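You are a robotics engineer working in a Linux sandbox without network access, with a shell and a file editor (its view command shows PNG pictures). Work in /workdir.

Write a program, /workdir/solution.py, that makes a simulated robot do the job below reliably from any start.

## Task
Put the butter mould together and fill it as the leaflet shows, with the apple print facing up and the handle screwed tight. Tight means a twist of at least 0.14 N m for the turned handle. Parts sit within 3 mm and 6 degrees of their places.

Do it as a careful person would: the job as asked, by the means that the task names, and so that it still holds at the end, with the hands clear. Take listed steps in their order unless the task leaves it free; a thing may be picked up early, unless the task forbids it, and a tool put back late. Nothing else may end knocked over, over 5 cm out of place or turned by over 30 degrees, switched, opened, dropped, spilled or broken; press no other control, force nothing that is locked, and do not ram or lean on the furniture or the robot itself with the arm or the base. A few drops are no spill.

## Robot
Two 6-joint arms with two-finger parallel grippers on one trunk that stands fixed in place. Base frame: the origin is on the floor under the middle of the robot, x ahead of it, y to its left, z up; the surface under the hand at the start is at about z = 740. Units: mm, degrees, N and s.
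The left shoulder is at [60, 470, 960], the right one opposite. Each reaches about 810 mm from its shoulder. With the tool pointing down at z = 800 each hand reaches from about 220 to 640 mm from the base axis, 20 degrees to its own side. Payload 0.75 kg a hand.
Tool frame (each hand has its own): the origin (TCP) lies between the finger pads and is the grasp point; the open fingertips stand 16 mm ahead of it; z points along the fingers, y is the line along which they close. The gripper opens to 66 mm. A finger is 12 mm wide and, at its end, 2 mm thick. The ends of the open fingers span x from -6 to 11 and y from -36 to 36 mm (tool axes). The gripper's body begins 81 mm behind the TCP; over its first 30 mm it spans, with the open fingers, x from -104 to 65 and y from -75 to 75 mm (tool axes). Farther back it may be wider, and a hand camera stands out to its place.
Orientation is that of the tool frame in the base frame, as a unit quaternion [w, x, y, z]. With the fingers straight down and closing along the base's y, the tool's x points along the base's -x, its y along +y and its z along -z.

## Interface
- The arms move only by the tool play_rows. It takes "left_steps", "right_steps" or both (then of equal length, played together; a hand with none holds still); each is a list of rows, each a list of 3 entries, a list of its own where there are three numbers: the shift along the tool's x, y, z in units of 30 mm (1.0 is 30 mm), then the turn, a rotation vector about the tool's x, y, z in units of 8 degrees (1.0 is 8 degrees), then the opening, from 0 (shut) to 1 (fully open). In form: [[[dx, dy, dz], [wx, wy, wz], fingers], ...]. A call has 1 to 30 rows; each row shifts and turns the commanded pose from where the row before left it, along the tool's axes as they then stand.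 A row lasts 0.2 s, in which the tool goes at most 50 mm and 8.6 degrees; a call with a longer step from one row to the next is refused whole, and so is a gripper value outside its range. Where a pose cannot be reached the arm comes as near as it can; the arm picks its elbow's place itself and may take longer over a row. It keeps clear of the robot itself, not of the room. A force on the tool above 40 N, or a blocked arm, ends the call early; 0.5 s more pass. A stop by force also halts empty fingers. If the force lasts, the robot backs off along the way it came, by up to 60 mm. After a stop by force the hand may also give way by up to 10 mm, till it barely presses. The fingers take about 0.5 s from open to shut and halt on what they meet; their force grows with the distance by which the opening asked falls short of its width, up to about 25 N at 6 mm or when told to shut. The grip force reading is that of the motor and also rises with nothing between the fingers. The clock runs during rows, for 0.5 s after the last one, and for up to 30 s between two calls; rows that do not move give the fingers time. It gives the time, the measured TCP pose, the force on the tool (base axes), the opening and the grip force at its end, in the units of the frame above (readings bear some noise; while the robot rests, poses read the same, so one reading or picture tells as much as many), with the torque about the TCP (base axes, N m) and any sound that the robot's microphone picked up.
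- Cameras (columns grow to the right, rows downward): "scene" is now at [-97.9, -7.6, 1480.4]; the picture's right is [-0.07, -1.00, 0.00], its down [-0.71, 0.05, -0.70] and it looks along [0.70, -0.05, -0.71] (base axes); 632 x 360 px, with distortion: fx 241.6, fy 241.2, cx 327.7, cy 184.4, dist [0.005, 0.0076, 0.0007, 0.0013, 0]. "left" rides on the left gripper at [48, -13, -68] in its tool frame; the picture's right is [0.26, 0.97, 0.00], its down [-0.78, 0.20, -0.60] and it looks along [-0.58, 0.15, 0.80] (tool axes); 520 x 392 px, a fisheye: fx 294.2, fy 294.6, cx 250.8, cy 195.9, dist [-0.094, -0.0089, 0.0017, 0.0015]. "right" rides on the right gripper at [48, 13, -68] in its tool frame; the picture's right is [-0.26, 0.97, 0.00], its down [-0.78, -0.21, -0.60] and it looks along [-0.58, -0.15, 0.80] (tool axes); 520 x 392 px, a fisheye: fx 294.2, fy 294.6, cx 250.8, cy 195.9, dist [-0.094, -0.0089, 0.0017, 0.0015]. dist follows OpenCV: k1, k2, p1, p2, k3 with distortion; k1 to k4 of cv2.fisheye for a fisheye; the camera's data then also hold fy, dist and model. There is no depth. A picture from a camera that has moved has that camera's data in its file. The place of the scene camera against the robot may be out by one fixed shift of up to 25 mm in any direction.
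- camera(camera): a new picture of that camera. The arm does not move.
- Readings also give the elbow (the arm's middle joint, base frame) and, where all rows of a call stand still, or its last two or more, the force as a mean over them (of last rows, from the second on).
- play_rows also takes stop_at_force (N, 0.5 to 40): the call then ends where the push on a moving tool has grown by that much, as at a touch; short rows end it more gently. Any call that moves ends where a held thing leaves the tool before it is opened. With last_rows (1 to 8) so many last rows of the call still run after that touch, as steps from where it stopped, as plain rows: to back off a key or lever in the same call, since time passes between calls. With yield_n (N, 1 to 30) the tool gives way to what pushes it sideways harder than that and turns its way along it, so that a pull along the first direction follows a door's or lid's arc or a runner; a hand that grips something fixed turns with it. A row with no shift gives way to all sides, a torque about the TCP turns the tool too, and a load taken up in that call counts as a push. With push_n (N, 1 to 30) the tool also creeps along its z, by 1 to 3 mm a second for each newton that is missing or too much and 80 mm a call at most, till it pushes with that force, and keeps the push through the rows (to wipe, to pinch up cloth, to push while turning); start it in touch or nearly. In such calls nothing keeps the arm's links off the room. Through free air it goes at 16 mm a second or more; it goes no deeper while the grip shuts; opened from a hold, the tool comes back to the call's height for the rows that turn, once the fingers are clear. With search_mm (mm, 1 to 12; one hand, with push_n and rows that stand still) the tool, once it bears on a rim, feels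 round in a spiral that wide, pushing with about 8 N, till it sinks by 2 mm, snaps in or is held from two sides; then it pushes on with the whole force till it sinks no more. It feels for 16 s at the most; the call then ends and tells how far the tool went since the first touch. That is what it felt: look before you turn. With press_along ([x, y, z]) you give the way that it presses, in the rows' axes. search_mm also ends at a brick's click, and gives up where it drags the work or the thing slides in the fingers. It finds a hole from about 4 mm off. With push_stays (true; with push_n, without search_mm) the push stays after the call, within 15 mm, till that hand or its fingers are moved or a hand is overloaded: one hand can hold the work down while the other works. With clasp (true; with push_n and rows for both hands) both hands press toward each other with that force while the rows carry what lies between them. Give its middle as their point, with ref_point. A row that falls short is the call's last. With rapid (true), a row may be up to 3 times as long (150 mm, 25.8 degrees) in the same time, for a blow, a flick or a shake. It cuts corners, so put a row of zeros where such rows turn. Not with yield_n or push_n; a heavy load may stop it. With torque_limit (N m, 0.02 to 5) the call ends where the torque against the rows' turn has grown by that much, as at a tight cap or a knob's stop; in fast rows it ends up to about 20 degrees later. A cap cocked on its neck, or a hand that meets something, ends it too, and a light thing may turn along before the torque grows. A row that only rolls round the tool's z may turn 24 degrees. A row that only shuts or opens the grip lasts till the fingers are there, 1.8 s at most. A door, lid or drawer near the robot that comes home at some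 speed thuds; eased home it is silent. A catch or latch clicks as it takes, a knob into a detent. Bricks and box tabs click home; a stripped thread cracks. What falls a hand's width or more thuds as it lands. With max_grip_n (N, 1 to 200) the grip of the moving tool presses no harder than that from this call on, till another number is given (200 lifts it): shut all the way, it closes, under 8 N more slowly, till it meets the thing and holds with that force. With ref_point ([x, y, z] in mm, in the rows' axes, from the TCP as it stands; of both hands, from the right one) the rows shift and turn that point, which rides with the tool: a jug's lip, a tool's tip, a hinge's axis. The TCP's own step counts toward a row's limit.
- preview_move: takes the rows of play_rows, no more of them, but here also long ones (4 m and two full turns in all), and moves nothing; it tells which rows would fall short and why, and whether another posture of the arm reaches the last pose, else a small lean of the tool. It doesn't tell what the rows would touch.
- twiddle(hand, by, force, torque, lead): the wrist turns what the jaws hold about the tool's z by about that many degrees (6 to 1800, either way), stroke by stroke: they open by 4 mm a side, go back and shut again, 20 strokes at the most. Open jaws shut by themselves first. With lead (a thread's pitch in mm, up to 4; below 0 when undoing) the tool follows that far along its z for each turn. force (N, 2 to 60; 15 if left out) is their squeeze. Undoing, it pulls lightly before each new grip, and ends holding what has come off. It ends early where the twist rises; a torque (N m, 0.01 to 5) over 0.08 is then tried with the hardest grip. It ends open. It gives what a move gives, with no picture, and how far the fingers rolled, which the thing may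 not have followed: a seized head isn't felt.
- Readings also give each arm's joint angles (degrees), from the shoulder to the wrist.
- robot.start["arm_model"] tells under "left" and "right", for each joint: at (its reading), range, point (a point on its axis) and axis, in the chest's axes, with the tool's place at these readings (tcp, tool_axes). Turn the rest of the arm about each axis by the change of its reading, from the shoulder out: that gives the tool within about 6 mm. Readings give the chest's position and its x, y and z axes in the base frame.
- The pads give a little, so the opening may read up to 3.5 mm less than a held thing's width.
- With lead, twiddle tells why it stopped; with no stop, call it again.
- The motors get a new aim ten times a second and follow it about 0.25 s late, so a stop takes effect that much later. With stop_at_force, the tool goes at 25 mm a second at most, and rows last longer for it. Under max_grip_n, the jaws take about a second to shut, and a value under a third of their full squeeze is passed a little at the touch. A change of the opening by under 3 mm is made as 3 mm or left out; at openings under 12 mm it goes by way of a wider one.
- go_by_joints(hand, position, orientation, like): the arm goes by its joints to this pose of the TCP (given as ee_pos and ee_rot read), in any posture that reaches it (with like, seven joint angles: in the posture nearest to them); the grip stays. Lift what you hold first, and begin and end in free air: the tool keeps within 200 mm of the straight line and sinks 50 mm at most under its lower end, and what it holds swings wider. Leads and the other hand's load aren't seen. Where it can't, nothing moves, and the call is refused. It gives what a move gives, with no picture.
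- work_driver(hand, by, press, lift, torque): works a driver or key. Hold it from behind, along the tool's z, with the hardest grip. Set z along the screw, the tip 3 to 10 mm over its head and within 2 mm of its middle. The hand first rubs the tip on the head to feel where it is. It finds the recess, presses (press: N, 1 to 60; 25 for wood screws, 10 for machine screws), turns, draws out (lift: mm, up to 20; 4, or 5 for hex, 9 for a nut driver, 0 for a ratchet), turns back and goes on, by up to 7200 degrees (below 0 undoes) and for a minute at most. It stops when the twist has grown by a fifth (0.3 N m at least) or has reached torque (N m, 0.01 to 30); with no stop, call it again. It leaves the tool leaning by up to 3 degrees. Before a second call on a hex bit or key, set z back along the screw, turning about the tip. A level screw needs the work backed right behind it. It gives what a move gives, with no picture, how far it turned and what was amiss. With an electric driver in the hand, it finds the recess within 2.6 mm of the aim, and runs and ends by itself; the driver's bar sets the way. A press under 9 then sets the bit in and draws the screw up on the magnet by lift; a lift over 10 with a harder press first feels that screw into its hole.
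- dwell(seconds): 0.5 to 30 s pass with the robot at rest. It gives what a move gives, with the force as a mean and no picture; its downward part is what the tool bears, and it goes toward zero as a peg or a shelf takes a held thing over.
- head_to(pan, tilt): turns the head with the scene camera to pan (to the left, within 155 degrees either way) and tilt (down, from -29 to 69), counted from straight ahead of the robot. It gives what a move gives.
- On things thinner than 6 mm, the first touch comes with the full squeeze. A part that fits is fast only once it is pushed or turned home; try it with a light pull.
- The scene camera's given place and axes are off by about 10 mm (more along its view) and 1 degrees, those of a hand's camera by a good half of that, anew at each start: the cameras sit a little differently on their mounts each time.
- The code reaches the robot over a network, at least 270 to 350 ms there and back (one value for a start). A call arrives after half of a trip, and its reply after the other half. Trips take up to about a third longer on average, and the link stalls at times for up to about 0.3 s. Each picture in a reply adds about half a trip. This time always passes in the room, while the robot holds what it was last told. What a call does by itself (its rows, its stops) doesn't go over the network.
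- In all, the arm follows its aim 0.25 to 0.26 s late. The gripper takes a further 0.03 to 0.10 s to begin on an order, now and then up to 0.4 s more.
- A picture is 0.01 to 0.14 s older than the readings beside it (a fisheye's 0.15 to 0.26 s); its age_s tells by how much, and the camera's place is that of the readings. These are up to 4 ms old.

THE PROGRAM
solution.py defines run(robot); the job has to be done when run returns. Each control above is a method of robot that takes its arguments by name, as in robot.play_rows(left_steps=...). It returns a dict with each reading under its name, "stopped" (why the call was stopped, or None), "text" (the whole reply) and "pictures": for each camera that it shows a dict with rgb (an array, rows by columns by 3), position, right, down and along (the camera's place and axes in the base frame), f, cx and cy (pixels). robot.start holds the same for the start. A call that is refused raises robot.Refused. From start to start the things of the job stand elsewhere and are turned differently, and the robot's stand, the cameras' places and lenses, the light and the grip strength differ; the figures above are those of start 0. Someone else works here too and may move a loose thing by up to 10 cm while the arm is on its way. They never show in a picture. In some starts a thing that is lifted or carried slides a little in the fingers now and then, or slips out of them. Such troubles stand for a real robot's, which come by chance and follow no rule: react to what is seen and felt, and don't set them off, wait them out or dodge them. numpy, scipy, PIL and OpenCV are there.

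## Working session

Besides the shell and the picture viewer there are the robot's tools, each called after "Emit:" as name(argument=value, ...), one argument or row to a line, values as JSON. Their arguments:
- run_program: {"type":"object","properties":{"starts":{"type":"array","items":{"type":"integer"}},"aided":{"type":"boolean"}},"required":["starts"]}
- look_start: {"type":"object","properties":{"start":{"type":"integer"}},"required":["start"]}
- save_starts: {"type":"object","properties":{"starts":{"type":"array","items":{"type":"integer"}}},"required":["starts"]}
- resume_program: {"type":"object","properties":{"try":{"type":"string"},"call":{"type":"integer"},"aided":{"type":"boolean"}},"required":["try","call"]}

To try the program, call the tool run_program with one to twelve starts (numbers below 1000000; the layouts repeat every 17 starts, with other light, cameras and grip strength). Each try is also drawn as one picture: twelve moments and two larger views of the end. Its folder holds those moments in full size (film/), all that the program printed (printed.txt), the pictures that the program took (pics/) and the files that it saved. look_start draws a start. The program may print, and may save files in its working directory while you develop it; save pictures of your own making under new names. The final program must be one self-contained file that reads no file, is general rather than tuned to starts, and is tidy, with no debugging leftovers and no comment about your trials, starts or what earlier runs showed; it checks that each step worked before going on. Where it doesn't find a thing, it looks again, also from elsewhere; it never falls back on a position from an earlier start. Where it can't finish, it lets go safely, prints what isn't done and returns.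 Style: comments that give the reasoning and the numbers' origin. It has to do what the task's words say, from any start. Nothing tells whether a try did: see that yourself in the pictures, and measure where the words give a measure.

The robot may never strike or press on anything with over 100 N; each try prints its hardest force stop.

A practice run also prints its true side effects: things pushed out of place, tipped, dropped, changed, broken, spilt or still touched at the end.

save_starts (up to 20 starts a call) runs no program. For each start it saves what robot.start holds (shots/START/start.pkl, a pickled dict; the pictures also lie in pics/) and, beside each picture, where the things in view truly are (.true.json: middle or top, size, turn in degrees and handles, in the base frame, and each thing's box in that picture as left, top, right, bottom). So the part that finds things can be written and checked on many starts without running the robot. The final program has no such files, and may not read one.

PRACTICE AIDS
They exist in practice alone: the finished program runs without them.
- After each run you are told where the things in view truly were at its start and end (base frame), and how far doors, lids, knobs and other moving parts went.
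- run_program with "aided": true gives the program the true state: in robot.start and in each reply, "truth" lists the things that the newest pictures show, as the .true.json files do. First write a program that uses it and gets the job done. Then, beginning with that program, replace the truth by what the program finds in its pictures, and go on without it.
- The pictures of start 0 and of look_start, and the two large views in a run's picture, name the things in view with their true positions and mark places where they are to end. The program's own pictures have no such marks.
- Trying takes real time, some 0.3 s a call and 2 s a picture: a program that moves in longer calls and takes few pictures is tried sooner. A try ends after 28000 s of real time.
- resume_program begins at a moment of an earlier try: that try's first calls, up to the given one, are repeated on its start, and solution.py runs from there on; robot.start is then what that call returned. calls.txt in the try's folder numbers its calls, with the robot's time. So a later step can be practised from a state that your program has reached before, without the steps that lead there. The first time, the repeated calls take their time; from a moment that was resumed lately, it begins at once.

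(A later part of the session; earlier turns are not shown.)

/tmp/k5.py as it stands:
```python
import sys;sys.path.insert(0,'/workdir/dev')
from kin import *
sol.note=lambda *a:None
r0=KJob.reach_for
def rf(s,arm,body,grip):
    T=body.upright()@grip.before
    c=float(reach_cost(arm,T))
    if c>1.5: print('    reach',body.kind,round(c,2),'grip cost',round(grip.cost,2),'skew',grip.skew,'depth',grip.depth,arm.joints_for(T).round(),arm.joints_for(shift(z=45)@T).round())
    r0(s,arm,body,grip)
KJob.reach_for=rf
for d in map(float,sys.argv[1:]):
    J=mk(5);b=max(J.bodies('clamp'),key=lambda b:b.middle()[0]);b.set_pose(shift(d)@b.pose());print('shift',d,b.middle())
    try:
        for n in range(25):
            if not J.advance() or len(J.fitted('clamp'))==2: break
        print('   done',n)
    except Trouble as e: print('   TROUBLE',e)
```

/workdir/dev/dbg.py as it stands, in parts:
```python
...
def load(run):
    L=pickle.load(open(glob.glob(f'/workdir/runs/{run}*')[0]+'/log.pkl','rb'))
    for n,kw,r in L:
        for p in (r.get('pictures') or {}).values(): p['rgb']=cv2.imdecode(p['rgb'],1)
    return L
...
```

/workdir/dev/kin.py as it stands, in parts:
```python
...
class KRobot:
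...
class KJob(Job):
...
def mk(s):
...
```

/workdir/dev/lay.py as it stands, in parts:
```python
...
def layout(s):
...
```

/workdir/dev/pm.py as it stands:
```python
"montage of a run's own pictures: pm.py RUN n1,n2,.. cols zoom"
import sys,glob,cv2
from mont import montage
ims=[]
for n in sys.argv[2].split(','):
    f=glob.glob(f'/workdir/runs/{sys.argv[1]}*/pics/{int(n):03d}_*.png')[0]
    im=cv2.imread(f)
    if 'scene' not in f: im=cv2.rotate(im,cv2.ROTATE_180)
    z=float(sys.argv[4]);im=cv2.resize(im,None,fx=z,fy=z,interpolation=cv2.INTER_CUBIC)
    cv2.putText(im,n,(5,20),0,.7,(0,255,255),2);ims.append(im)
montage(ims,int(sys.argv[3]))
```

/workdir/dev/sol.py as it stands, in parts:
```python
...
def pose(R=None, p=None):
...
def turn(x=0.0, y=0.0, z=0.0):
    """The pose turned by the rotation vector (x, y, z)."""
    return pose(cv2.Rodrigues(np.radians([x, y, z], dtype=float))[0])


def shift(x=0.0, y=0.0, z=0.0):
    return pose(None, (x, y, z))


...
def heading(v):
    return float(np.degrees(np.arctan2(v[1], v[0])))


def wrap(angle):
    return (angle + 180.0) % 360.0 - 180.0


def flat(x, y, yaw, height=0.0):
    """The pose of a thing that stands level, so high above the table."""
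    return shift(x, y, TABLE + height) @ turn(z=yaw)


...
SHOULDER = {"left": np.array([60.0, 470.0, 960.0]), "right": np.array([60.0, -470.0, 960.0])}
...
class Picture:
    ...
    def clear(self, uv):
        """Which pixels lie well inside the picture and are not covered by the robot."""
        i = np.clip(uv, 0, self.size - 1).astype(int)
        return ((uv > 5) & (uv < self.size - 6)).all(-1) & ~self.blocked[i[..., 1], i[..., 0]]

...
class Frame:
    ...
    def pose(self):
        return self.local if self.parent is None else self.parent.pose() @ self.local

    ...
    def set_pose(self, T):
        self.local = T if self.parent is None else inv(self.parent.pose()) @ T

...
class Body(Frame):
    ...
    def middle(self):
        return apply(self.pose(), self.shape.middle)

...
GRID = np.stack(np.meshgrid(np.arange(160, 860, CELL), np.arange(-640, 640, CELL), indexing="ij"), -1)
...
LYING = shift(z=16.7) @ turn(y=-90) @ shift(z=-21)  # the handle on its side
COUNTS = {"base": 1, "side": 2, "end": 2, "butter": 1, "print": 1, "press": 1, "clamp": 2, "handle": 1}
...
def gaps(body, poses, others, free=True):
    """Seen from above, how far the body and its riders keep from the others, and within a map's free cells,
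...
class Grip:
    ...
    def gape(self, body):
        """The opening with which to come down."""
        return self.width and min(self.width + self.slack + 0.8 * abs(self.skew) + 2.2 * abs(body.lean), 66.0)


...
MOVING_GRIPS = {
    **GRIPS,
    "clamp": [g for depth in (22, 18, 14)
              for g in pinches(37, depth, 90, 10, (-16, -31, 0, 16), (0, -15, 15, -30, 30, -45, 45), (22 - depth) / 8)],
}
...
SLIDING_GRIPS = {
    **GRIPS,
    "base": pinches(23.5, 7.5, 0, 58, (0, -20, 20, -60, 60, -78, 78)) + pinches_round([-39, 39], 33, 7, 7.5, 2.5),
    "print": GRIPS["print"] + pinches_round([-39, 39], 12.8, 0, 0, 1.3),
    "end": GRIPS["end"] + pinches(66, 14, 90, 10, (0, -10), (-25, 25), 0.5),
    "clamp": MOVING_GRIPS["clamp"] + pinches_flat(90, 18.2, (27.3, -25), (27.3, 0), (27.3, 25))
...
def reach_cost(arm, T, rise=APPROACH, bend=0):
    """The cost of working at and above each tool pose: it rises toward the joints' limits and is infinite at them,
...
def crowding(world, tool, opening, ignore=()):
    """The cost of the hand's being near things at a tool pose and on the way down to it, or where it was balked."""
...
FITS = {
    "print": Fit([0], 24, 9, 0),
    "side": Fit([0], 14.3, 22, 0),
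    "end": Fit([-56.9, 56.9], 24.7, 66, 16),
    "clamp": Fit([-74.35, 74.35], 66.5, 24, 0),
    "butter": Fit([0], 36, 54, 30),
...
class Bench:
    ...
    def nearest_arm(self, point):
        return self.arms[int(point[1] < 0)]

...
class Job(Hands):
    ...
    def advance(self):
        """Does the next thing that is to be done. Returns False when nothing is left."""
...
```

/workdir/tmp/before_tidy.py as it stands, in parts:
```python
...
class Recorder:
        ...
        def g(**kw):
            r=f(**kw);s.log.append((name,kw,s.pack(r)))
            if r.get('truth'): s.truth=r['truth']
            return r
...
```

```bash
cd /workdir/dev; L=$(ls ../runs/065_start226/pics/*.png | xargs -n1 basename | grep -v "^000" | cut -d_ -f1 | sed -n 72,89p | tr '\n' ',' | sed 's/,$//'); echo $L; python pm.py 065_start226 $L 6 0.6; for n in $(echo $L | tr ',' ' '); do python -c "
import json,glob,numpy as np
d=json.load(open(glob.glob('/workdir/runs/065_start226/pics/${n}_*.json')[0]));print('$n',np.round(d['position']),np.round(d['along'],2))"; done; grep -n "JOINT_LOW\|JOINT_MARGIN" ../src/a_geometry.py | head -3; grep -h -B3 -A3 "moved out of reach" ../runs/045_start94/notes.txt ../runs/039_start75/notes.txt | cut -c1-200
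```

```text
271,273,278,280,282,284,288,290,292,295,299,301,303,305,308,326,329,336
271 [300.   6. 975.] [-0.28  0.05 -0.96]
273 [ 668. -404.  833.] [ 0.66  0.72 -0.19]
278 [ 521. -353.  983.] [ 0.84  0.02 -0.55]
280 [ 604. -478.  954.] [ 0.55  0.59 -0.59]
282 [ 573. -262.  947.] [ 0.75 -0.41 -0.52]
284 [ 671. -397.  826.] [ 0.66  0.74 -0.11]
288 [ 524. -349.  982.] [ 0.83  0.03 -0.55]
290 [ 608. -475.  954.] [ 0.54  0.6  -0.59]
292 [ 574. -258.  948.] [ 0.75 -0.4  -0.53]
295 [ 670. -399.  838.] [ 0.65  0.73 -0.2 ]
299 [ 523. -350.  982.] [ 0.83  0.03 -0.56]
301 [ 606. -475.  953.] [ 0.54  0.6  -0.6 ]
303 [ 572. -259.  947.] [ 0.74 -0.4  -0.53]
305 [ 669. -398.  828.] [ 0.65  0.75 -0.11]
308 [ 668. -397.  802.] [ 0.64  0.76 -0.12]
326 [ 670. -397.  809.] [ 0.65  0.75 -0.11]
329 [ 505. -222.  817.] [ 0.45 -0.89 -0.  ]
336 [ 503. -221.  832.] [ 0.45 -0.89  0.01]
98:JOINT_LOW = np.array([-150.0, -90.0, 20.0, -120.0, 12.0, -172.0])
100:JOINT_MARGIN = np.array([30.0, 15.0, 35.0, 30.0, 25.0, 25.0])  # nearer to a limit than this, work gets awkward
131:    return (np.minimum(q - JOINT_LOW, JOINT_HIGH - q) / JOINT_MARGIN).min(-1)
[416] plan handle inf None
[416] nearer handle inf 5.54 carry right [0.0 -73.5 -69.1 62.0 -0.0 0.0] 0
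[418] confirm handle 0.87 [-2.3 -0.0 0.1 1.9 9.9 0.0]
[418] TROUBLE the handle has moved out of reach
[426] plan handle inf None
[426] nearer handle inf 5.55 carry right [31.3 269.9 -160.4 -119.6 -6.3 -10.4] 0
[428] confirm handle 0.93 [1.1 -0.4 -1.2 -0.1 -0.1 -0.0]
--
[210] confirm end 0.79 [0.4 5.8 1.3 0.1 0.7 -0.4]
[210] plan end 0.6 right [0.0 4.8 59.1 113.4 -113.4 25.1] 0
[212] confirm end 0.88 [3.5 -11.1 1.8 4.0 -3.0 1.4]
[212] TROUBLE the end has moved out of reach
[220] plan end 1.56 right [-0.0 -1.6 61.7 104.1 104.1 -37.9] 0
[222] confirm end 0.9 [-1.9 -4.4 0.0 -5.8 2.6 -0.7]
[226] confirm end 0.82 [0.9 -0.4 -1.1 -0.5 0.0 0.1]
```

View /workdir/tmp/a.png

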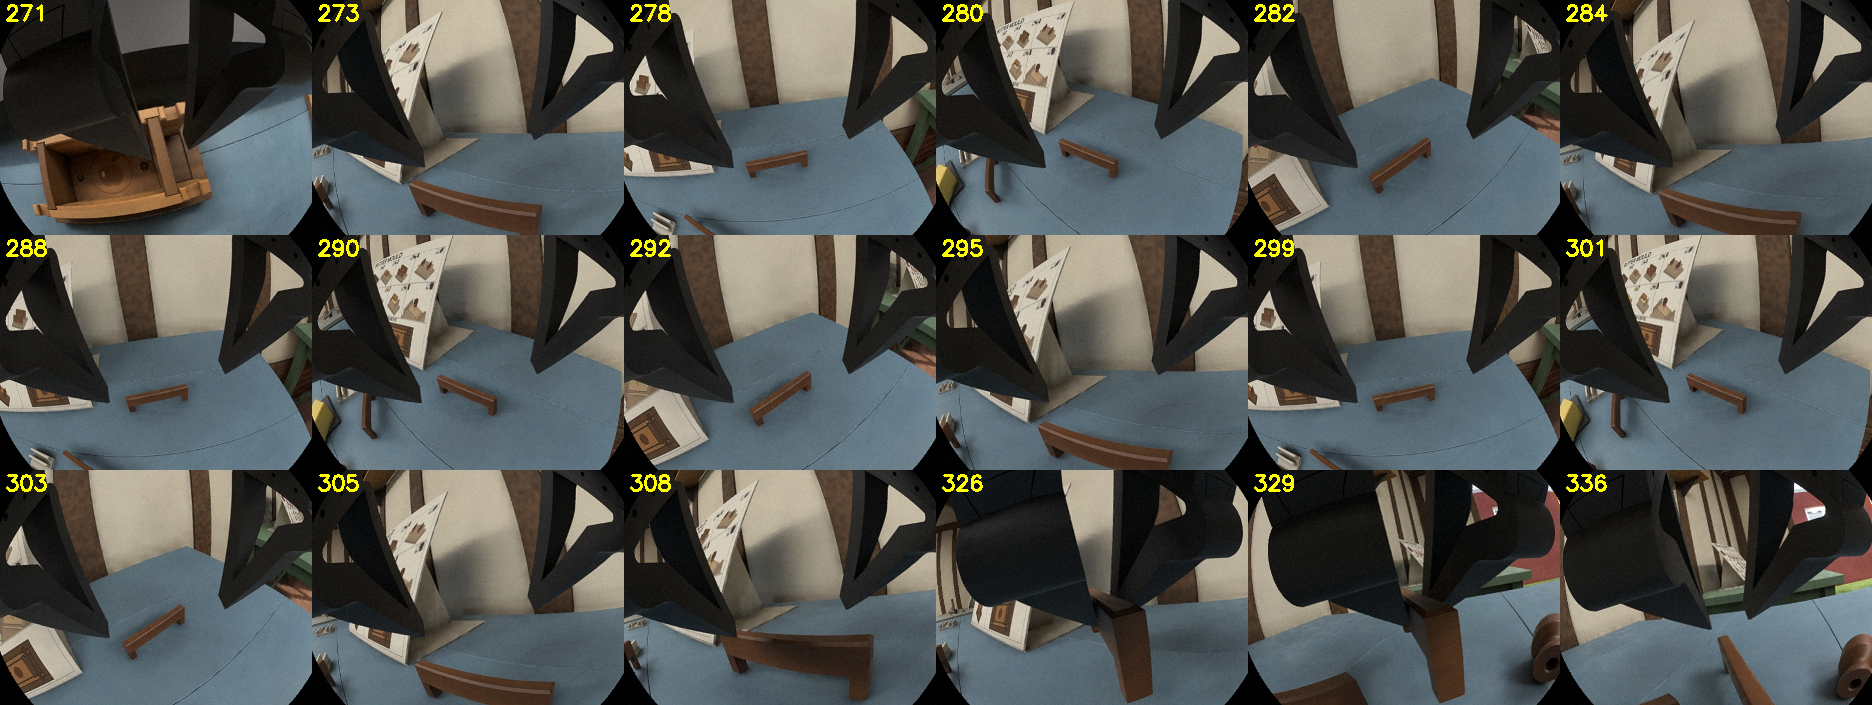

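```bash
cd /workdir/dev; sed -i "s/'grip cost',/'over table',round(float(over_table(T)),1),'room',round(float(joint_room(arm.joints_for(T))),2),'grip cost',/; s/if c>1.5:/if c>1.5 or over_table(T)<9:/" /tmp/k5.py; timeout 560 python /tmp/k5.py -8 -4 0 2 4 6 8 12
```

```text
shift -8.0 [ 717.  -332.   758.7]
   done 8
shift -4.0 [ 721.  -332.   758.7]
    reach clamp 1.55 over table 31.7 room 0.12 grip cost 3.61 skew -45 depth 22 [  2.  68.  40.  39.  51. -70.] [  2.  63.  41.  37.  54. -66.]
   done 8
shift 0.0 [ 725.  -332.   758.7]
    reach clamp 1.58 over table 23.8 room 0.11 grip cost 3.95 skew -45 depth 22 [  1.  68.  43.  47.  48. -77.] [  1.  63.  44.  45.  51. -73.]
   done 8
shift 2.0 [ 727.  -332.   758.7]
    reach clamp 1.62 over table 15.9 room 0.1 grip cost 4.34 skew -45 depth 22 [  0.  68.  45.  56.  46. -85.] [  0.  63.  47.  53.  48. -81.]
   done 8
shift 4.0 [ 729.  -332.   758.7]
    reach clamp 1.69 over table 27.8 room 0.08 grip cost 4.45 skew -45 depth 18 [  1.  68.  41.  46.  49. -75.] [  1.  63.  42.  44.  52. -72.]
   done 8
shift 6.0 [ 731.  -332.   758.7]
    reach clamp 1.68 over table 19.9 room 0.08 grip cost 4.84 skew -45 depth 18 [  0.  68.  44.  55.  47. -83.] [  0.  63.  45.  52.  49. -80.]
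   done 8
shift 8.0 [ 733.  -332.   758.7]
    reach clamp 1.6 over table 23.9 room 0.11 grip cost 5.34 skew -45 depth 14 [  0.  68.  43.  55.  48. -83.] [  0.  63.  45.  52.  50. -79.]
   done 8
shift 12.0 [ 737.  -332.   758.7]
    reach clamp 1.68 over table 23.9 room 0.08 grip cost 6.41 skew -45 depth 14 [  3.  68.  43.  54.  45. -80.] [  3.  63.  44.  51.  48. -76.]
   done 8
```

```bash
cd /workdir/dev; sed -n 88,132p ../src/a_geometry.py; python - <<'E'
import pickle
d=pickle.load(open('/workdir/shots/5/start.pkl','rb'))
for j in d['arm_model']['right']['joints'] if isinstance(d['arm_model']['right'],dict) and 'joints' in d['arm_model']['right'] else [d['arm_model']['right']]: print(j)
print(d['right_joint angles'])
E
cat ../src/f_arm.py
```

```text
DOWN = turn(y=180)  # the tool pointing down, its camera on the side of -x

# ---------------------------------------------------------------- kinematics
# Link lengths and joint ranges are those of robot.start["arm_model"]. The left arm mirrors
# the right one in the signs of its readings only, so both use the same formulae here.

SHOULDER = {"left": np.array([60.0, 470.0, 960.0]), "right": np.array([60.0, -470.0, 960.0])}
UPPER_ARM, FOREARM, WRIST_TO_TCP, ELBOW_KINK = 305.85, 300.0, 199.73, 11.227
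# Inside the ranges, and clear of the straight elbow and the straight wrist.
JOINT_LOW = np.array([-150.0, -90.0, 20.0, -120.0, 12.0, -172.0])
JOINT_HIGH = np.array([150.0, 69.5, 160.0, 120.0, 124.0, 172.0])
JOINT_MARGIN = np.array([30.0, 15.0, 35.0, 30.0, 25.0, 25.0])  # nearer to a limit than this, work gets awkward


def chain(side, q):
    """The tool's pose, and a point and the direction of each joint's axis."""
    waist = shift(*SHOULDER[side]) @ turn(z=q[0])
    elbow = waist @ turn(y=q[1] + ELBOW_KINK) @ shift(z=UPPER_ARM)
    wrist = elbow @ turn(y=q[2] - ELBOW_KINK) @ shift(z=FOREARM) @ turn(z=q[3])
    tool = wrist @ turn(y=q[4]) @ turn(z=q[5]) @ shift(z=WRIST_TO_TCP)
    points = np.array([T[:3, 3] for T in (waist, waist, elbow, wrist, wrist, wrist)])
    axes = np.array([waist[:3, 2], waist[:3, 1], waist[:3, 1], wrist[:3, 2], wrist[:3, 1], tool[:3, 2]])
    return tool, points, axes


def solve_joints(side, T):
    """Joint angles (elbow up) for one tool pose or a stack of them; too far gives a straight elbow."""
    R = T[..., :3, :3]
    w = T[..., :3, 3] - WRIST_TO_TCP * R[..., 2] - SHOULDER[side]
    waist = np.arctan2(w[..., 1], w[..., 0])
    bend = np.arccos(np.clip(((w * w).sum(-1) - UPPER_ARM ** 2 - FOREARM ** 2) / (2 * UPPER_ARM * FOREARM), -1, 1))
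    lean = (np.arctan2(np.hypot(w[..., 0], w[..., 1]), w[..., 2])
            - np.arctan2(FOREARM * np.sin(bend), UPPER_ARM + FOREARM * np.cos(bend)))
    x, y, z = np.moveaxis(R, (-2, -1), (0, 1))  # the tool's axes are turned back into the forearm's
    x, y = np.cos(waist) * x + np.sin(waist) * y, np.cos(waist) * y - np.sin(waist) * x
    x, z = np.cos(lean + bend) * x - np.sin(lean + bend) * z, np.cos(lean + bend) * z + np.sin(lean + bend) * x
    wrist = np.arctan2(y[2], x[2]), np.arccos(np.clip(z[2], -1, 1)), np.arctan2(z[1], -z[0])
    return np.degrees(np.stack([waist, lean, bend, *wrist], -1)) + [0, -ELBOW_KINK, ELBOW_KINK, 0, 0, 0]


def joint_room(q):
    """How far the tightest joint is from its limit, in margins; below zero the pose is out of reach."""
    return (np.minimum(q - JOINT_LOW, JOINT_HIGH - q) / JOINT_MARGIN).min(-1)

{'at': [35.93, 7.43, 0.0, 81.58, -0.07, 91.89, 35.69], 'range': [[-175.0, 175.0], [-104.0, 70.0], [0.0, 0.0], [2.0, 178.0], [-175.0, 175.0], [-105.0, 126.0], [-175.0, 175.0]], 'point': [[60.0, -470.0, -48.1], [60.0, -470.0, 0.0], [60.0, -470.0, 0.0], [139.2, -412.6, 289.8], [301.2, -295.3, 293.2], [382.1, -236.6, 295.0], [380.9, -237.7, 190.2]], 'axis': [[0.0, 0.0, 1.0], [-0.5867, 0.8098, 0.0], [0.0, 0.0, 0.0], [-0.5867, 0.8098, 0.0], [0.8097, 0.5867, 0.0173], [-0.5867, 0.8098, -0.0012], [-0.012, -0.0102, -0.9999]], 'slides': [False, False, False, False, False, False, False], 'tcp': [379.8, -238.6, 95.2], 'tool_axes': [[-0.9999, -0.0033, 0.0112], [-0.0034, 0.9999, -0.0102], [-0.0112, -0.0102, -0.9999]]}
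[35.9, 7.4, 0.0, 81.6, -0.1, 91.9, 35.7]
# -------------------------------------------------------------------- motion

def read_pose(reply, side):
    w, x, y, z = reply[side + "_ee_rot"]
    return pose(Rotation.from_quat([x, y, z, w]).as_matrix(), reply[side + "_ee_pos"])


def between(A, B, n):
    """n poses on the straight way from A to B, the last one B."""
    turning, shares = unstep(inv(A) @ B)[3:], np.arange(1, n + 1) / n
    return np.array([pose((A @ turn(*turning * t))[:3, :3], A[:3, 3] + t * (B - A)[:3, 3]) for t in shares])


class Arm(Linkage):
    """Drives one arm to true poses.

    Friction lets each joint rest anywhere within a band round its command, which is up to 10 mm at
    the tool. A shake of the command half as wide again as that band hardly moves the arm but takes it
    to the band's middle, to about 0.7 mm. What then still lacks (sag, load) is learnt and added.
    """

    # Half the band of each joint, measured by moving it to and fro: the hand 300 mm out from the shoulder, and 520 mm.
    BAND_NEAR, BAND_FAR = np.array([[0.16, 0.6, 0.48, 0.24, 0.3, 0.26], [0.16, 0.95, 0.48, 0.24, 0.3, 0.26]])
    SAG_FAR = np.array([0.0, -0.7, 0.0, 0.0, 0.0, 0.0])  # what the command has to add against the arm's weight
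    MOST_BIAS = np.array([1.2, 2.5, 2.8, 2.3, 2.3, 2.0])  # the most that load and friction call for in free air
    PHASE = np.array([1, 0, 2, 3, 0, 1])  # in rows, four to a shake; chosen so that the joints do not add up

    def __init__(self, world, robot, side):
        self.robot, self.command = robot, read_pose(robot.start, side)
        super().__init__(world, side, solve_joints(side, self.command))
        self.opening, self.width = 66.0, robot.start[side + "_gripper_width"]
        self.gains = white_balance(robot.start["pictures"][side]["rgb"])
        self.bias, self.lessons = np.zeros(6), 0  # lessons: how often the bias was corrected at this place
        self.adrift = False  # whether the robot's command is known only roughly
        self.parked, self.held, self.grip = False, None, None
        self.balks = 0  # how often its fingers did not get down to a part

    @staticmethod
    def stretch(q):
        """How far out the hand is at joint readings: 0 for near, 1 for far."""
        upper, lower = np.radians(q[..., 1] + ELBOW_KINK), np.radians(q[..., 1] + q[..., 2])
        return ramp(UPPER_ARM * np.sin(upper) + FOREARM * np.sin(lower), 300, 520)

    def friction(self, path):
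        """The band and the sag at each of a path's joint readings."""
        far = self.stretch(path)[:, None]
        return self.BAND_NEAR + far * (self.BAND_FAR - self.BAND_NEAR), far * self.SAG_FAR

    def pose(self):
        return self.tool.pose()

    def call(self, control, **options):
        """Runs one of the robot's controls. Returns why it ended early, if it did."""
        reply = getattr(self.robot, control)(**options)
        for arm in self.world.arms:
            arm.moved_to(solve_joints(arm.side, read_pose(reply, arm.side)))
            arm.width = reply[arm.side + "_gripper_width"]
        self.reply = reply
        why = reply["stopped"] or next((key for key in reply if "out of reach" in key), None)
        if why or "push_n" in options:
            self.command = read_pose(reply, self.side)
            self.adrift = "the commanded pose is now the measured" not in str(why)
        return why

    def repeat(self, count, move=(0, 0, 0), roll=0.0, **options):
        """Plays one row so many times: a move along the tool's axes and a roll about its z."""
        row = [(np.array(move) / 30).tolist(), [0, 0, roll / 8], self.opening / 66]
        return self.call("play_rows", **{self.side + "_steps": [row] * count}, **options)

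    def play(self, commands, pace=1.0, **options):
        """Plays a list of commanded poses as rows."""
        rows, poses = [], []
        for target in commands:
            v = unstep(inv(self.command) @ target)
            n = int(max(norm(v[:3]) / 48, norm(v[3:]) / 8.4) / pace) + 1  # a row's limits
            for T in between(self.command, target, n):
                v, self.command = unstep(inv(self.command) @ T), T
                rows.append([(v[:3] / 30).tolist(), (v[3:] / 8).tolist(), self.opening / 66])
                poses.append(T)
        for i in range(0, len(rows), 30):
            why = self.call("play_rows", **{self.side + "_steps": rows[i:i + 30]}, **options)
            stop = re.match(r"stopped in row (\d+).*force on the tool passed", why or "")
            if stop and pace > 0.1:
                # Far out, friction and load alone can read as 40 N; going on slowly cures that.
                note("FORCE", why[:18], self.side, self.q)
                return self.play(poses[i + int(stop[1]) - 1:], 0.12 if pace == 1 else 0.06, **options)
            if why:
                raise Trouble(why)

    def follow(self, path, push):
        """Commands a path of joint readings; push is what each row adds against friction, in bands."""
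        band, sag = self.friction(path)
        commands = np.clip(path + push * band + sag + self.bias, JOINT_LOW - 4, JOINT_HIGH + 0.3)
        self.play([chain(self.side, q)[0] for q in commands])

    def sweep(self, corners, pace):
        """Goes through joint readings at an even pace (mm a row), easing in and out, since jerks read as forces."""
        corners = [self.q, *corners]
        fine = np.vstack([[self.q]] + [np.linspace(a, b, 13)[1:] for a, b in zip(corners, corners[1:])])
        tips = np.array([chain(self.side, q)[0][:3, 3] for q in fine])
        rows = np.maximum(norm(np.diff(tips, axis=0), axis=1) / pace,
                          (np.abs(np.diff(fine, axis=0)) / [4, 4, 4, 6, 6, 7]).max(1))
        rows = np.r_[0, np.cumsum(rows + 1e-9)]
        n = int(rows[-1]) + 3
        ease = np.minimum(np.minimum(np.arange(1, n + 1), np.arange(n, 0, -1)), 2.5)
        path = np.array([np.interp(np.cumsum(ease) / ease.sum() * rows[-1], rows, c) for c in fine.T]).T
        path[1:-1] = (path[:-2] + 2 * path[1:-1] + path[2:]) / 4
        self.follow(path, np.clip(np.diff(path, axis=0, prepend=[self.q]) * 5, -1, 1))
        self.lessons = 0

    def travel(self, goal):
        """Goes to joint readings by a clear way."""
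        self.sweep(route(self, goal), 10.0 if self.laden() else 16.0 if self.held else 30.0)

    def laden(self):
        return self.held is not None and self.held.kind == "base"

    def line(self, T, pace=4.0, start=None):
        """Goes straight to a true pose, so many mm a row, under a shake that dies away there.
        Returns what the joints lack."""
        start = self.pose() if start is None else start
        v = unstep(inv(start) @ T)
        poses = between(start, T, int(max(norm(v[:3]) / pace, norm(v[3:]) / (0.5 * pace))) + 2)
        path = self.joints_for(np.array([*poses, *[T] * 12]))
        if joint_room(path).min() < min(joint_room(self.q), 0) - 0.1:
            raise Trouble(f"the {self.side} arm cannot reach")
        k, width = np.arange(len(path))[:, None], 0.5 if self.laden() else 1.55
        self.follow(path, width * np.minimum((len(path) - 1 - k) / 14, 1) * np.cos((k + self.PHASE) * np.pi / 2))
        return path[-1] - self.q

    def track_wander(self):
        """The hand's resting place slowly wanders from the sum of the rows, by several millimetres in all. At full
        stretch that would use up the elbow's bias, so a share of the bias goes into the reckoned command."""
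        q = solve_joints(self.side, self.command)
        wrist, unbiased = (chain(self.side, angles)[1][3] for angles in (q, q - self.bias))
        self.command = shift(*0.12 * (unbiased - wrist)) @ self.command
        self.bias = self.bias + solve_joints(self.side, self.command) - q

    def settle(self, T, within=1.5, tries=4):
        """Goes straight to a pose in free air and corrects until it is that near (twice as much in height)."""
        place, bias = np.inf, None
        for _ in range(tries):
            if not self.laden():
                self.track_wander()
            lack, self.lessons = self.line(T), self.lessons + 1
            error = norm((self.pose() - T)[:3, 3] * [1, 1, 0.5])
            if error > 5 and norm(self.pose()[:3, 3] - place) < 2:
                # The hand did not follow the correction: it touches something, and more would only press.
                self.bias = bias
                break
            # A small lack is mostly the shake's own scatter, so it is averaged; a large one is taken nearly whole.
            place, bias, share = self.pose()[:3, 3], self.bias, 0.85 if error > 2.5 else max(0.85 / self.lessons, 0.35)
            self.bias = np.clip(bias + share * np.clip(lack, -2.5, 2.5), -self.MOST_BIAS, self.MOST_BIAS)
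            if self.adrift:
                self.command = chain(self.side, self.q + self.friction(self.q[None])[1][0])[0]
                self.bias, self.lessons, self.adrift = np.zeros(6), 0, False
            if error < within:
                break

    def rise(self, height):
        """Goes straight up; at the end of the arm's reach, up and back."""
        T = shift(z=height) @ self.pose()
        if joint_room(self.joints_for(between(self.pose(), T, 5))).min() > -0.05:
            self.settle(T, 4.0, 2)
        else:
            self.sweep([within_reach(self, T, 0)], 6.0)

    def feel_in(self, force, width):
        """Presses down and feels round in a spiral until the held part sinks into its place."""
        self.repeat(5, push_n=force, search_mm=width, press_along=(-self.command[2, :3]).tolist())
        note("feel", str(self.reply["stopped"])[28:70], self.reply.get(f"the {self.side} tool went since the first touch"))
        self.anchor()

    def anchor(self):
        """After a push it is not known how deep the command lies; a stop at the lightest touch sets that anew."""
        if self.adrift and not self.repeat(6, -self.command[2, :3], stop_at_force=0.5):
            self.command = read_pose(self.reply, self.side)

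    def roll(self, angle, pace, **options):
        """Turns the hand about its own axis, so many degrees a row. Returns why it ended early, if it did."""
        rows = int(abs(angle) / pace) + 1
        for n in [30] * (rows // 30) + [rows % 30] * (rows % 30 > 0):
            self.command = self.command @ turn(z=angle * n / rows)
            why = self.repeat(n, roll=angle / rows, **options)
            if why:
                return why

    def twist(self):
        """The torque with which the held thing resists a roll (N m)."""
        return -np.dot(self.reply[self.side + "_wrist_torque"], read_pose(self.reply, self.side)[:3, 2])

    def set_opening(self, width, **options):
        self.opening = float(np.clip(width, 0, 66))
        self.play([self.command] * 3, **options)

    def picture(self, mask=True):
        picture = Picture(self.robot.camera(camera=self.side)["pictures"][self.side], self.gains, self)
        if mask:
            self.world.mask_robot(picture)
        return picture
```

```bash
cd /workdir/dev; for f in fz.py fz2.py fz3.py; do echo "== $f"; cat $f; done; python - <<'E'
from lay import layout
import numpy as np
for nm in ['mould clamp','butter block','apple print board','pressing board','turned handle','mould base']:
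    P=[(t['centre'][0],t['centre'][1]) for s in range(17) for t in layout(s) if t['name']==nm]
    r=sorted(round(min(np.hypot(x-60,y-470),np.hypot(x-60,y+470))) for x,y in P)
    print(nm,r)
E
```

```text
== fz.py
"planner fuzz: a part is moved by up to 10 cm just before it is due"
from kin import *
log=[]
def note(*a):
    if a[0]=='nearer' and a[3]<1.3*a[2]: log.append(f'{a[1]}:{a[4][0]}{a[3]:.0f}')
sol.note=note
for seed in range(int(sys.argv[1]),int(sys.argv[2])):
    rng=np.random.default_rng(seed);J=mk(seed%17);W=J.world;t0=time.time();log.clear();done=set()
    def nudge(b):
        for _ in range(50):
            a=rng.uniform(0,360);T=shift(*b.middle())@turn(z=a)@shift(rng.uniform(30,100))@turn(z=rng.uniform(-30,30)-a)@shift(*-b.middle())@b.pose()
            if gaps(b,T[None],[o for o in W.bodies if {o.kind,b.kind}!={'butter','slate'}],W.free&(GRID[...,0]<680))[0]>6: b.set_pose(T);log.append(f'<{b.kind}>');return
    try:
        for n in range(30):
            due=[k for k in FITS if J.open_seats(k)]
            k='base' if n==0 else due[0] if due else None
            if k and k not in done and k not in RACK_SLOTS:
                done.add(k)
                if rng.random()<(.9 if k=='handle' else .5): nudge([b for b in J.bodies(k) if b.parent is None][-1])
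            if not J.advance(): break
        res='done' if n<29 else 'LOOP'
    except Trouble as e: res='TROUBLE '+str(e)
    print(seed,res,n,round(time.time()-t0),'s',' '.join(log),flush=True)
== fz2.py
"planner fuzz: a part has tumbled near the mould just before it is due"
from kin import *
log=[]
def note(*a):
    if a[0]=='nearer' and a[3]<1.3*a[2]: log.append(f'{a[1]}:{a[4][0]}{a[3]:.0f}')
sol.note=note
for seed in range(int(sys.argv[1]),int(sys.argv[2])):
    rng=np.random.default_rng(seed);J=mk(seed%17);W=J.world;t0=time.time();log.clear();done=set()
    def nudge(b):
        b.set_pose(b.pose()@turn(x=90));S=stances(b);k=rng.integers(1,6) if b.kind!='butter' else rng.integers(1,3)
        if b.kind=='clamp': k=rng.integers(3,5)
        for _ in range(200):
            a=rng.uniform(0,360);T=flat(*J.base.middle()[:2],a)@shift(rng.uniform(80,200))@turn(z=rng.uniform(0,360))@S[k]
            if gaps(b,T[None],W.bodies,W.free)[0]>3: b.set_pose(T);log.append(f'<{b.kind}{k}>');return
    try:
        for n in range(40):
            due=[k for k in FITS if J.open_seats(k)]
            k='base' if n==0 else due[0] if due else None
            if k in ('print','clamp','butter','press') and k not in done and J.site is None:
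                done.add(k);nudge([b for b in J.bodies(k) if b.parent is None][-1])
            if not J.advance(): break
        res='done' if n<39 else 'LOOP'
    except Trouble as e: res='TROUBLE '+str(e)
    print(seed,res,n,round(time.time()-t0),'s',' '.join(log),flush=True)
== fz3.py
"planner fuzz: a part lies fallen somewhere on its way to the mould. fz3.py kind stance lo hi"
from kin import *
import copy
log=[]
def note(*a):
    if a[0]=="nearer" and a[3]<1.3*a[2]: log.append(f"{a[1]}:{a[4][0]}{a[3]:.1f}")
sol.note=note
TURNS={'screw':turn(x=180+29.8),'screw2':turn(y=17.1)@turn(x=180),'over':turn(x=180),'x':turn(x=90),'y':turn(y=90),'up':np.eye(4)}
_p=KJob.pick
def pick(s,arm,body,grip):
    T=body.upright()@grip.before;log.append(f'(w{grip.width:.0f} c{grip.cost:.1f} el{np.degrees(np.arcsin(-T[2,2])):.0f} roll{np.degrees(np.arcsin(T[2,1])):.0f})');_p(s,arm,body,grip)
KJob.pick=pick
kind,stance=sys.argv[1:3];ok=0
for seed in range(int(sys.argv[3]),int(sys.argv[4])):
    rng=np.random.default_rng(seed);J=mk(seed%17);W=J.world;t0=time.time();log.clear()
    J.base.set_pose(flat(rng.uniform(300,340),rng.uniform(-30,30),rng.uniform(0,180)))
    for k in FITS:
        if k==kind: break
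        for n,b in enumerate(J.bodies(k)):
            b.attach(J.base);b.set_pose(J.base.pose()@J.seats(k)[2*n])
    W.bodies=[b for b in W.bodies if b.root() is J.base or gaps(J.base,J.base.pose()[None],[b])[0]>30 or b.kind==kind or 'rack' in b.root().kind]
    b=J.bodies(kind)[0];home=b.middle();b.attach(None);R=TURNS[stance]@shift(*-b.shape.middle);R=shift(z=-apply(R,b.shape.points)[:,2].min())@R
    for _ in range(500):
        p=J.base.middle()+(home-J.base.middle())*rng.uniform(0,1)**1.5+rng.normal(size=3)*30
        T=flat(p[0],p[1],rng.uniform(0,360))@R
        gap=gaps(b,T[None],W.bodies,W.free)[0]
        if gap>3: break
    if kind=='handle': T=T@turn(z=heading(np.array([-0.2,0,1])@T[:3,:3]))
    b.set_pose(T);J.prepare_site=lambda:False
    try:
        for n in range(10):
            if not J.open_seats(kind): break
            J.advance()
        res='done' if n<9 else 'LOOP'
    except Trouble as e: res='TROUBLE '+str(e)
    except Exception as e: res='fail'
    ok+=res=='done'
    if res!='done' or 'v' in sys.argv: print(seed,res,n,round(time.time()-t0),'s',p[:2].round(),'gap',round(gap),' '.join(log),flush=True)
print(kind,stance,ok,'of',int(sys.argv[4])-int(sys.argv[3]),flush=True)
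mould clamp [261, 343, 348, 379, 392, 395, 400, 403, 407, 430, 510, 511, 513, 538, 539, 571, 576, 579, 579, 585, 585, 600, 620, 624, 648, 655, 659, 678, 679, 682, 686, 696, 707, 712]
butter block [314, 329, 380, 397, 410, 418, 456, 458, 461, 481, 488, 495, 496, 497, 509, 521, 686]
apple print board [306, 338, 367, 401, 401, 420, 420, 424, 482, 489, 511, 525, 531, 597, 624, 628, 703]
pressing board [230, 256, 275, 277, 278, 284, 334, 365, 366, 374, 379, 382, 402, 423, 431, 438, 672]
turned handle [363, 394, 418, 419, 426, 447, 484, 489, 516, 546, 551, 564, 593, 606, 633, 650, 686]
mould base [378, 470, 474, 514, 535, 570, 579, 587, 592, 605, 632, 635, 640, 651, 653, 656, 658]
```

```bash
cd /workdir/dev; cat > rt.py <<'E'
"how far from the shoulder each kind can still be fetched, by its turn against the radial line"
from kin import *
sol.note=lambda *a:None
for kind in sys.argv[1:]:
    out=[]
    for yaw in (range(0,181,15) if kind=='handle' else range(0,91,10)):
        J=KJob(KRobot());W=J.world;W.free=(GRID[...,0]>212)&(GRID[...,0]<850)&(abs(GRID[...,1])<600)
        b=Body(W,kind,None,np.eye(4),np.zeros(6));res=[]
        for grips in (MOVING_GRIPS[kind],SLIDING_GRIPS[kind]):
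            before=np.array([g.before for g in grips]);best=0
            for r in range(800,560,-4):
                T=flat(60,-470,12)@shift(r)@turn(z=yaw)@(LYING if kind=='handle' else np.eye(4));b.set_pose(T)
                c=reach_cost(J.arms[1],T@before)
                if any(np.isfinite(crowding(W,T@before[i],grips[i].gape(b))) for i in np.nonzero(c<5)[0]): best=r;break
            res.append(best)
        out.append(f'{yaw}:{res[0]}/{res[1]}')
    print(kind,' '.join(out),flush=True)
E
timeout 560 python rt.py clamp butter print press handle base
```

```text
clamp 0:680/680 10:700/700 20:720/720 30:740/740 40:752/752 50:756/756 60:760/760 70:760/760 80:764/764 90:764/764
butter 0:768/768 10:764/764 20:756/756 30:736/736 40:712/712 50:684/684 60:652/652 70:628/628 80:604/604 90:596/596
print 0:756/776 10:756/776 20:748/772 30:732/772 40:712/768 50:684/760 60:660/756 70:632/752 80:616/740 90:608/736
press 0:740/740 10:736/736 20:732/732 30:732/732 40:732/732 50:732/732 60:732/732 70:732/732 80:732/732 90:732/732
handle 0:736/736 15:728/736 30:708/736 45:676/724 60:704/724 75:720/720 90:728/728 105:720/720 120:704/728 135:672/732 150:696/720 165:712/716 180:720/720
base 0:740/796 10:736/800 20:728/792 30:712/768 40:696/760 50:672/760 60:648/756 70:620/752 80:604/744 90:596/736
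```

```bash
cd /workdir/dev; sed -n 148,180p ../src/b_shapes.py; sed -n 276,306p ../src/h_job.py; cat x_4.py rec.py note.py | head -120; cat build.py
```

```text
class Fingers:
    """The two fingers at one opening, as the hand's own camera sees them (measured in its pictures)."""

    colour, inner = "dark", 0.0
    middle, radius = np.zeros(3), 40.0
    # Corners of one finger: x, distance outward from the pad's face, z.
    TIP = [(-1.3, -0.1, 16.0), (8.3, 0.0, 16.2), (8.3, 1.9, 16.4), (-1.3, 1.9, 16.0)]
    WAIST = [(-17.5, 4.2, -30.0), (15.0, 4.2, -30.0), (17.8, 21.5, -30.0), (-17.5, 21.5, -30.0)]
    ROOT = [(-32.0, 8.0, -72.0), (24.0, 8.0, -72.0), (26.0, 40.0, -72.0), (-32.0, 40.0, -72.0)]

    def __init__(self, width):
        self.width = width
        self.corners = [(np.array([self.TIP, self.WAIST, self.ROOT]) + [0, width / 2, 0]) * [1, s, 1] for s in (1, -1)]
        self.skin = np.vstack([np.linspace(tip.mean(0), waist.mean(0), 12)[1:] for tip, waist, _ in self.corners])

    def outline(self, eye):
        parts = []
        for tip, waist, _ in self.corners:
            for a, b, n in ((tip[0], waist[0], 16), (tip[0], tip[1], 3), (tip[2], (tip[2] + 2 * waist[2]) / 3, 16)):
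                P = np.linspace(a, b, n + 3)[2:-1]
                out = unit(np.cross(b - a, eye - P))
                out *= np.sign((out * (P - (tip.mean(0) + waist.mean(0)) / 2)).sum(1))[:, None]
                parts.append((P, np.tile((b - a) / n, (n, 1)), out, np.full(n, len(parts))))
        return [np.concatenate(column) for column in zip(*parts)]

    def hulls(self):
        """Points along the edges of each finger's two convex pieces."""
        return [np.linspace(c[i], c[i + 1], 6).reshape(-1, 3) for c in self.corners for i in (0, 1)]


        def suppose(guess):
            slid, swung = guess or (0, 0)
            arm.held.local = shift(slid, 0, 10) @ turn(y=swung) @ shift(z=-10) @ arm.held.local  # about the tips
            tip = 2.5 if arm.held.kind == "handle" else 0.2  # the pads keep a board square, but not a round knob
            sigma = [2.5, 0.1, 6, tip, 4, tip] if guess else [0.7, 0.1, 0.7, 0.2, 0.9, 0.2]
            arm.held.loosen(sigma, axes=arm.pose())

        def doubt():
            # A part slides out of the fingers; only a push takes it deeper, and by a few millimetres.
            return max(-(arm.held.local @ inv(was))[2, 3] - 3, 0) / 50

        was = arm.held.local
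        if arm.width < arm.grip.width - 5:
            raise Trouble(f"the {arm.held.kind} has slipped out")
        # Few edges tell a board's place along its length, so each stretch of it is searched by itself.
        guesses = {None: 0, **{(slid, 0): 0.03 + abs(slid) / 600 for slid in range(-12, 13, 4)}}
        # A touch at one end swings a part far, most readily the butter in its light grip.
        guesses.update({(0, swung): 0.08 if arm.held.kind == "butter" else 0.2 for swung in (-30, -15, 15, 30)})
        picture = arm.picture()
        share = self.world.follow(picture, arm.held, suppose, guesses, 0.93, doubt)
        note("hold", share, unstep(inv(arm.held.local @ arm.grip.after)))
        if not share:
            raise Trouble(f"the {arm.held.kind} is not seen in the hand")
        return picture

    def reach_for(self, arm, body, grip):
        """Brings the open fingers down round a part, steering by the hand's camera."""
        def above(height):
            T = body.upright() @ grip.before
            return shift(*height * way_up(T)) @ T

RESUME=None
def checkpoint(J):
    if not hasattr(J.robot,"_r") or type(J.robot._r).__name__=="Fake": return
    W=J.world;r=J.robot;J.robot=None
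    for a in J.arms: a.robot=None;a.reply={k:v for k,v in a.reply.items() if k!='pictures'}
    class P(_pickle.Pickler):
        def persistent_id(s,o):
            if isinstance(o,type) and o.__name__ in globals() and globals()[o.__name__] is o: return ('g',o.__name__)
            if isinstance(o,Shape): return ('s',[k for k,v in SHAPES.items() if v is o][0])
    P(open(f'ck{len(r.log)-1+OFFSET}.pkl','wb')).dump(J)
    J.robot=r
    for a in J.arms: a.robot=r
OFFSET=0
def restore(robot,path):
    global OFFSET
    class U(_pickle.Unpickler):
        def persistent_load(s,i): return globals()[i[1]] if i[0]=='g' else SHAPES[i[1]]
    J=U(open(path,'rb')).load();J.__dict__.setdefault('homes',{});J.__dict__.setdefault('failed_spots',[]);J.world.__dict__.setdefault('balked',[]);J.__dict__.setdefault('rightings',2);J.robot=robot;OFFSET=int(path.split('ck')[-1][:-4])
    for a in J.arms: a.robot=robot;a.__dict__.setdefault('balks',0)
    return J
_run=run;_Job=Job
def run(robot):
    global ROBOT
    ROBOT=robot=Recorder(robot)
    if RESUME:
        J=restore(robot,RESUME);J.survey0=J.survey
        def first(*a): del J.survey,J.calibrate,J.survey0
        J.survey=first;J.calibrate=lambda:None
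        _Job.__init__=lambda s,r:None;_Job.__new__=lambda c,*a:J
    try: _run(robot)
    except SystemExit: note('END')
    finally: robot.dump()
import pickle as _pickle
def _packed(r):
    r=dict(r)
    if r.get('pictures'):
        r['pictures']={k:{**p,'rgb':cv2.imencode('.png',np.asarray(p['rgb']))[1]} for k,p in r['pictures'].items()}
    return r
class Recorder:
    def __init__(s,robot):
        s._r=robot;s.start=robot.start;s.Refused=robot.Refused;s.pack=dict if type(robot).__name__=='Fake' else _packed
        s.log=[('start',{},s.pack(robot.start))];s.truth=robot.start.get('truth')
    def __getattr__(s,name):
        f=getattr(s._r,name)
        def g(**kw):
            r=f(**kw);s.log.append((name,kw,s.pack(r)))
            if r.get('truth'): s.truth=r['truth']
            return r
        return g
    def dump(s):
        import resource
        note('memory',resource.getrusage(0).ru_maxrss>>10)
        _pickle.dump(s.log,open('log.pkl','wb'))
np.set_printoptions(suppress=True,linewidth=170,precision=1)
def _f(x):
    if isinstance(x,(float,np.floating)): return round(float(x),2)
    if isinstance(x,dict): return ' '.join(f'{k}:{_f(v)}' for k,v in x.items())
    if isinstance(x,tuple): return ' '.join(str(_f(v)) for v in x)
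    if isinstance(x,np.ndarray): return '['+' '.join(f'{v:.1f}' for v in x.ravel())+']'
    return x
ROBOT=None
def note(*a):
    line=' '.join(str(v) for v in [f'[{len(ROBOT.log)-1+globals().get("OFFSET",0) if ROBOT else 0}]',*[_f(x) for x in a]])
    real=ROBOT is not None and type(ROBOT._r).__name__!="Fake"
    if real: open('notes.txt','a').write(line+'\n')
    if not real or str(a[0]).isupper(): print(line[:150])
import glob,sys
parts=sorted(glob.glob('/workdir/src/[a-y]_*.py'))
s=''.join(open(p).read() for p in parts).rstrip()+'\n'
open('/workdir/dev/sol.py','w').write(s+'\n\n'+open('/workdir/dev/note.py').read())
extra=''.join('\n\n'+open(a).read() for a in sys.argv[1:])
open('/workdir/solution.py','w').write(s+extra)
```

```bash
cd /workdir/dev; cat > fz4.py <<'E'
"planner fuzz: the loose things are turned anew, jittered, and two of them swap places"
from kin import *
log=[]
def note(*a):
    if a[0]=='nearer' and a[3]<1.3*a[2]: log.append(f'{a[1]}:{a[4][0]}{a[3]:.0f}')
sol.note=note
def survey(s): pass
KJob.survey=survey
if sys.argv[1]=='gaps':
    for s in range(17):
        J=mk(s);W=J.world
        print(s,[(b.kind,round(gaps(b,b.pose()[None],[o for o in W.bodies if {o.kind,b.kind}!={'butter','slate'}])[0])) for b in W.bodies if b.parent is None and b.kind in COUNTS])
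    sys.exit()
for seed in (range(int(sys.argv[1]),int(sys.argv[2])) if sys.argv[1]!='l' else map(int,sys.argv[2:])):
    rng=np.random.default_rng(seed);J=mk(seed%17);W=J.world;t0=time.time();log.clear()
    loose=[b for b in W.bodies if b.parent is None and b.kind in FITS];places=[b.middle()[:2] for b in loose]
    i,j=rng.choice(len(loose),2,replace=False);places[i],places[j]=places[j],places[i]
    placed=[b for b in W.bodies if b not in loose];free=W.free&(W.relief==0)
    for b,p in zip(loose,places):
        for n in range(3000):
            q=p+rng.normal(size=2)*(15+n/10);T=flat(*q,rng.uniform(0,360))@(LYING if b.kind=='handle' else np.eye(4))
            if min(np.hypot(q[0]-60,abs(q[1])-470),999)<715 and gaps(b,T[None],placed,free)[0]>=16: break
        b.set_pose(T);placed.append(b)
    where={id(b):(b.kind,b.middle()[:2].round().tolist(),round(np.hypot(b.middle()[0]-60,abs(b.middle()[1])-470)),round(wrap(2*(heading(b.pose()[:3,2 if b.kind=='handle' else 0])-heading(b.middle()-SHOULDER[J.nearest_arm(b.middle()).side])))/2)) for b in loose}
    try:
        for n in range(30):
            if not J.advance(): break
        res='done' if n<29 else 'LOOP'
    except Trouble as e: res='TROUBLE '+str(e)+str([v for v in where.values() if v[0] in str(e)])
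    print(seed,res,n,round(time.time()-t0),'s',' '.join(log),flush=True)
E
python fz4.py gaps | cut -c1-170; export OMP_NUM_THREADS=1; (timeout 540 python fz4.py 0 51 > /tmp/fzA.txt 2>&1 &); timeout 540 python fz4.py 51 102 > /tmp/fzB.txt 2>&1; cat /tmp/fzA.txt /tmp/fzB.txt | wc -l; grep -v " done " /tmp/fzA.txt /tmp/fzB.txt -h
```

```text
0 [('base', 51), ('print', 54), ('clamp', 68), ('clamp', 65), ('butter', 96), ('press', 79), ('handle', 32)]
1 [('base', 38), ('print', 51), ('clamp', 34), ('clamp', 68), ('butter', 192), ('press', 80), ('handle', 15)]
2 [('base', 38), ('print', 53), ('clamp', 27), ('clamp', 50), ('butter', 111), ('press', 76), ('handle', 52)]
3 [('base', 51), ('print', 17), ('clamp', 31), ('clamp', 63), ('butter', 31), ('press', 33), ('handle', 40)]
4 [('base', 57), ('print', 40), ('clamp', 25), ('clamp', 102), ('butter', 186), ('press', 38), ('handle', 106)]
5 [('base', 25), ('print', 15), ('clamp', 130), ('clamp', 40), ('butter', 42), ('press', 153), ('handle', 77)]
6 [('base', 50), ('print', 99), ('clamp', 34), ('clamp', 77), ('butter', 51), ('press', 138), ('handle', 84)]
7 [('base', 19), ('print', 59), ('clamp', 57), ('clamp', 83), ('butter', 34), ('press', 34), ('handle', 34)]
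8 [('base', 50), ('print', 42), ('clamp', 58), ('clamp', 57), ('butter', 61), ('press', 152), ('handle', 55)]
9 [('base', 31), ('print', 51), ('clamp', 118), ('clamp', 113), ('butter', 27), ('press', 111), ('handle', 22)]
10 [('base', 36), ('print', 65), ('clamp', 52), ('clamp', 50), ('butter', 64), ('press', 73), ('handle', 55)]
11 [('base', 31), ('print', 27), ('clamp', 26), ('clamp', 26), ('butter', 106), ('press', 72), ('handle', 19)]
12 [('base', 34), ('print', 64), ('clamp', 80), ('clamp', 31), ('butter', 57), ('press', 77), ('handle', 84)]
13 [('base', 50), ('print', 46), ('clamp', 25), ('clamp', 34), ('butter', 72), ('press', 46), ('handle', 26)]
14 [('base', 61), ('print', 42), ('clamp', 105), ('clamp', 91), ('butter', 78), ('press', 76), ('handle', 123)]
15 [('base', 36), ('print', 19), ('clamp', 36), ('clamp', 85), ('butter', 61), ('press', 200), ('handle', 66)]
16 [('base', 103), ('print', 81), ('clamp', 23), ('clamp', 50), ('butter', 73), ('press', 142), ('handle', 69)]
102
7 TROUBLE the butter is out of reach[('butter', [729.0, 382.0], 675, -77)] 10 8 s end:s2 clamp:c4
18 TROUBLE the butter is out of reach[('butter', [728.0, -360.0], 677, 68)] 9 5 s end:s5
21 TROUBLE the handle is out of reach[('handle', [743.0, -339.0], 696, -32)] 10 5 s 
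40 TROUBLE the side is out of reach[] 4 3 s side:s2
91 TROUBLE the butter is out of reach[('butter', [620.0, -152.0], 644, 75)] 9 5 s side:s2
```

```bash
cd /workdir/dev; export OMP_NUM_THREADS=1; (timeout 560 python fz4.py 102 190 > /tmp/fzC.txt 2>&1 &); timeout 560 python fz4.py 190 278 > /tmp/fzD.txt 2>&1; cat /tmp/fzC.txt /tmp/fzD.txt | wc -l; grep -v " done " /tmp/fzC.txt /tmp/fzD.txt -h
```

```text
119
103 TROUBLE the butter is out of reach[('butter', [714.0, -377.0], 661, -61)] 10 7 s clamp:c5 end:s5
114 TROUBLE the clamp is out of reach[('clamp', [389.0, -369.0], 344, -12), ('clamp', [624.0, 62.0], 696, -1)] 9 7 s butter:c5 end:s4
120 TROUBLE the butter is out of reach[('butter', [730.0, -374.0], 677, -81)] 9 6 s end:s5
131 TROUBLE the butter is out of reach[('butter', [626.0, 59.0], 699, -49)] 10 7 s clamp:c5 end:s4
137 TROUBLE the butter is out of reach[('butter', [739.0, -381.0], 685, 77)] 9 4 s end:s5
152 TROUBLE the butter is out of reach[('butter', [630.0, -79.0], 692, 63)] 8 6 s 
205 TROUBLE the butter is out of reach[('butter', [740.0, -392.0], 684, 81)] 10 8 s end:s5 clamp:c5
217 TROUBLE the handle is out of reach[('handle', [277.0, -83.0], 444, -3)] 19 22 s print:c4 base:s3 end:s1 handle:c9 handle:c8 handle:c8 handle:c8 handle:c8 handle:c8
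222 TROUBLE the butter is out of reach[('butter', [727.0, -384.0], 672, -85)] 9 4 s end:s5
239 TROUBLE the butter is out of reach[('butter', [722.0, -405.0], 665, -81)] 10 7 s base:s1 end:s5
```

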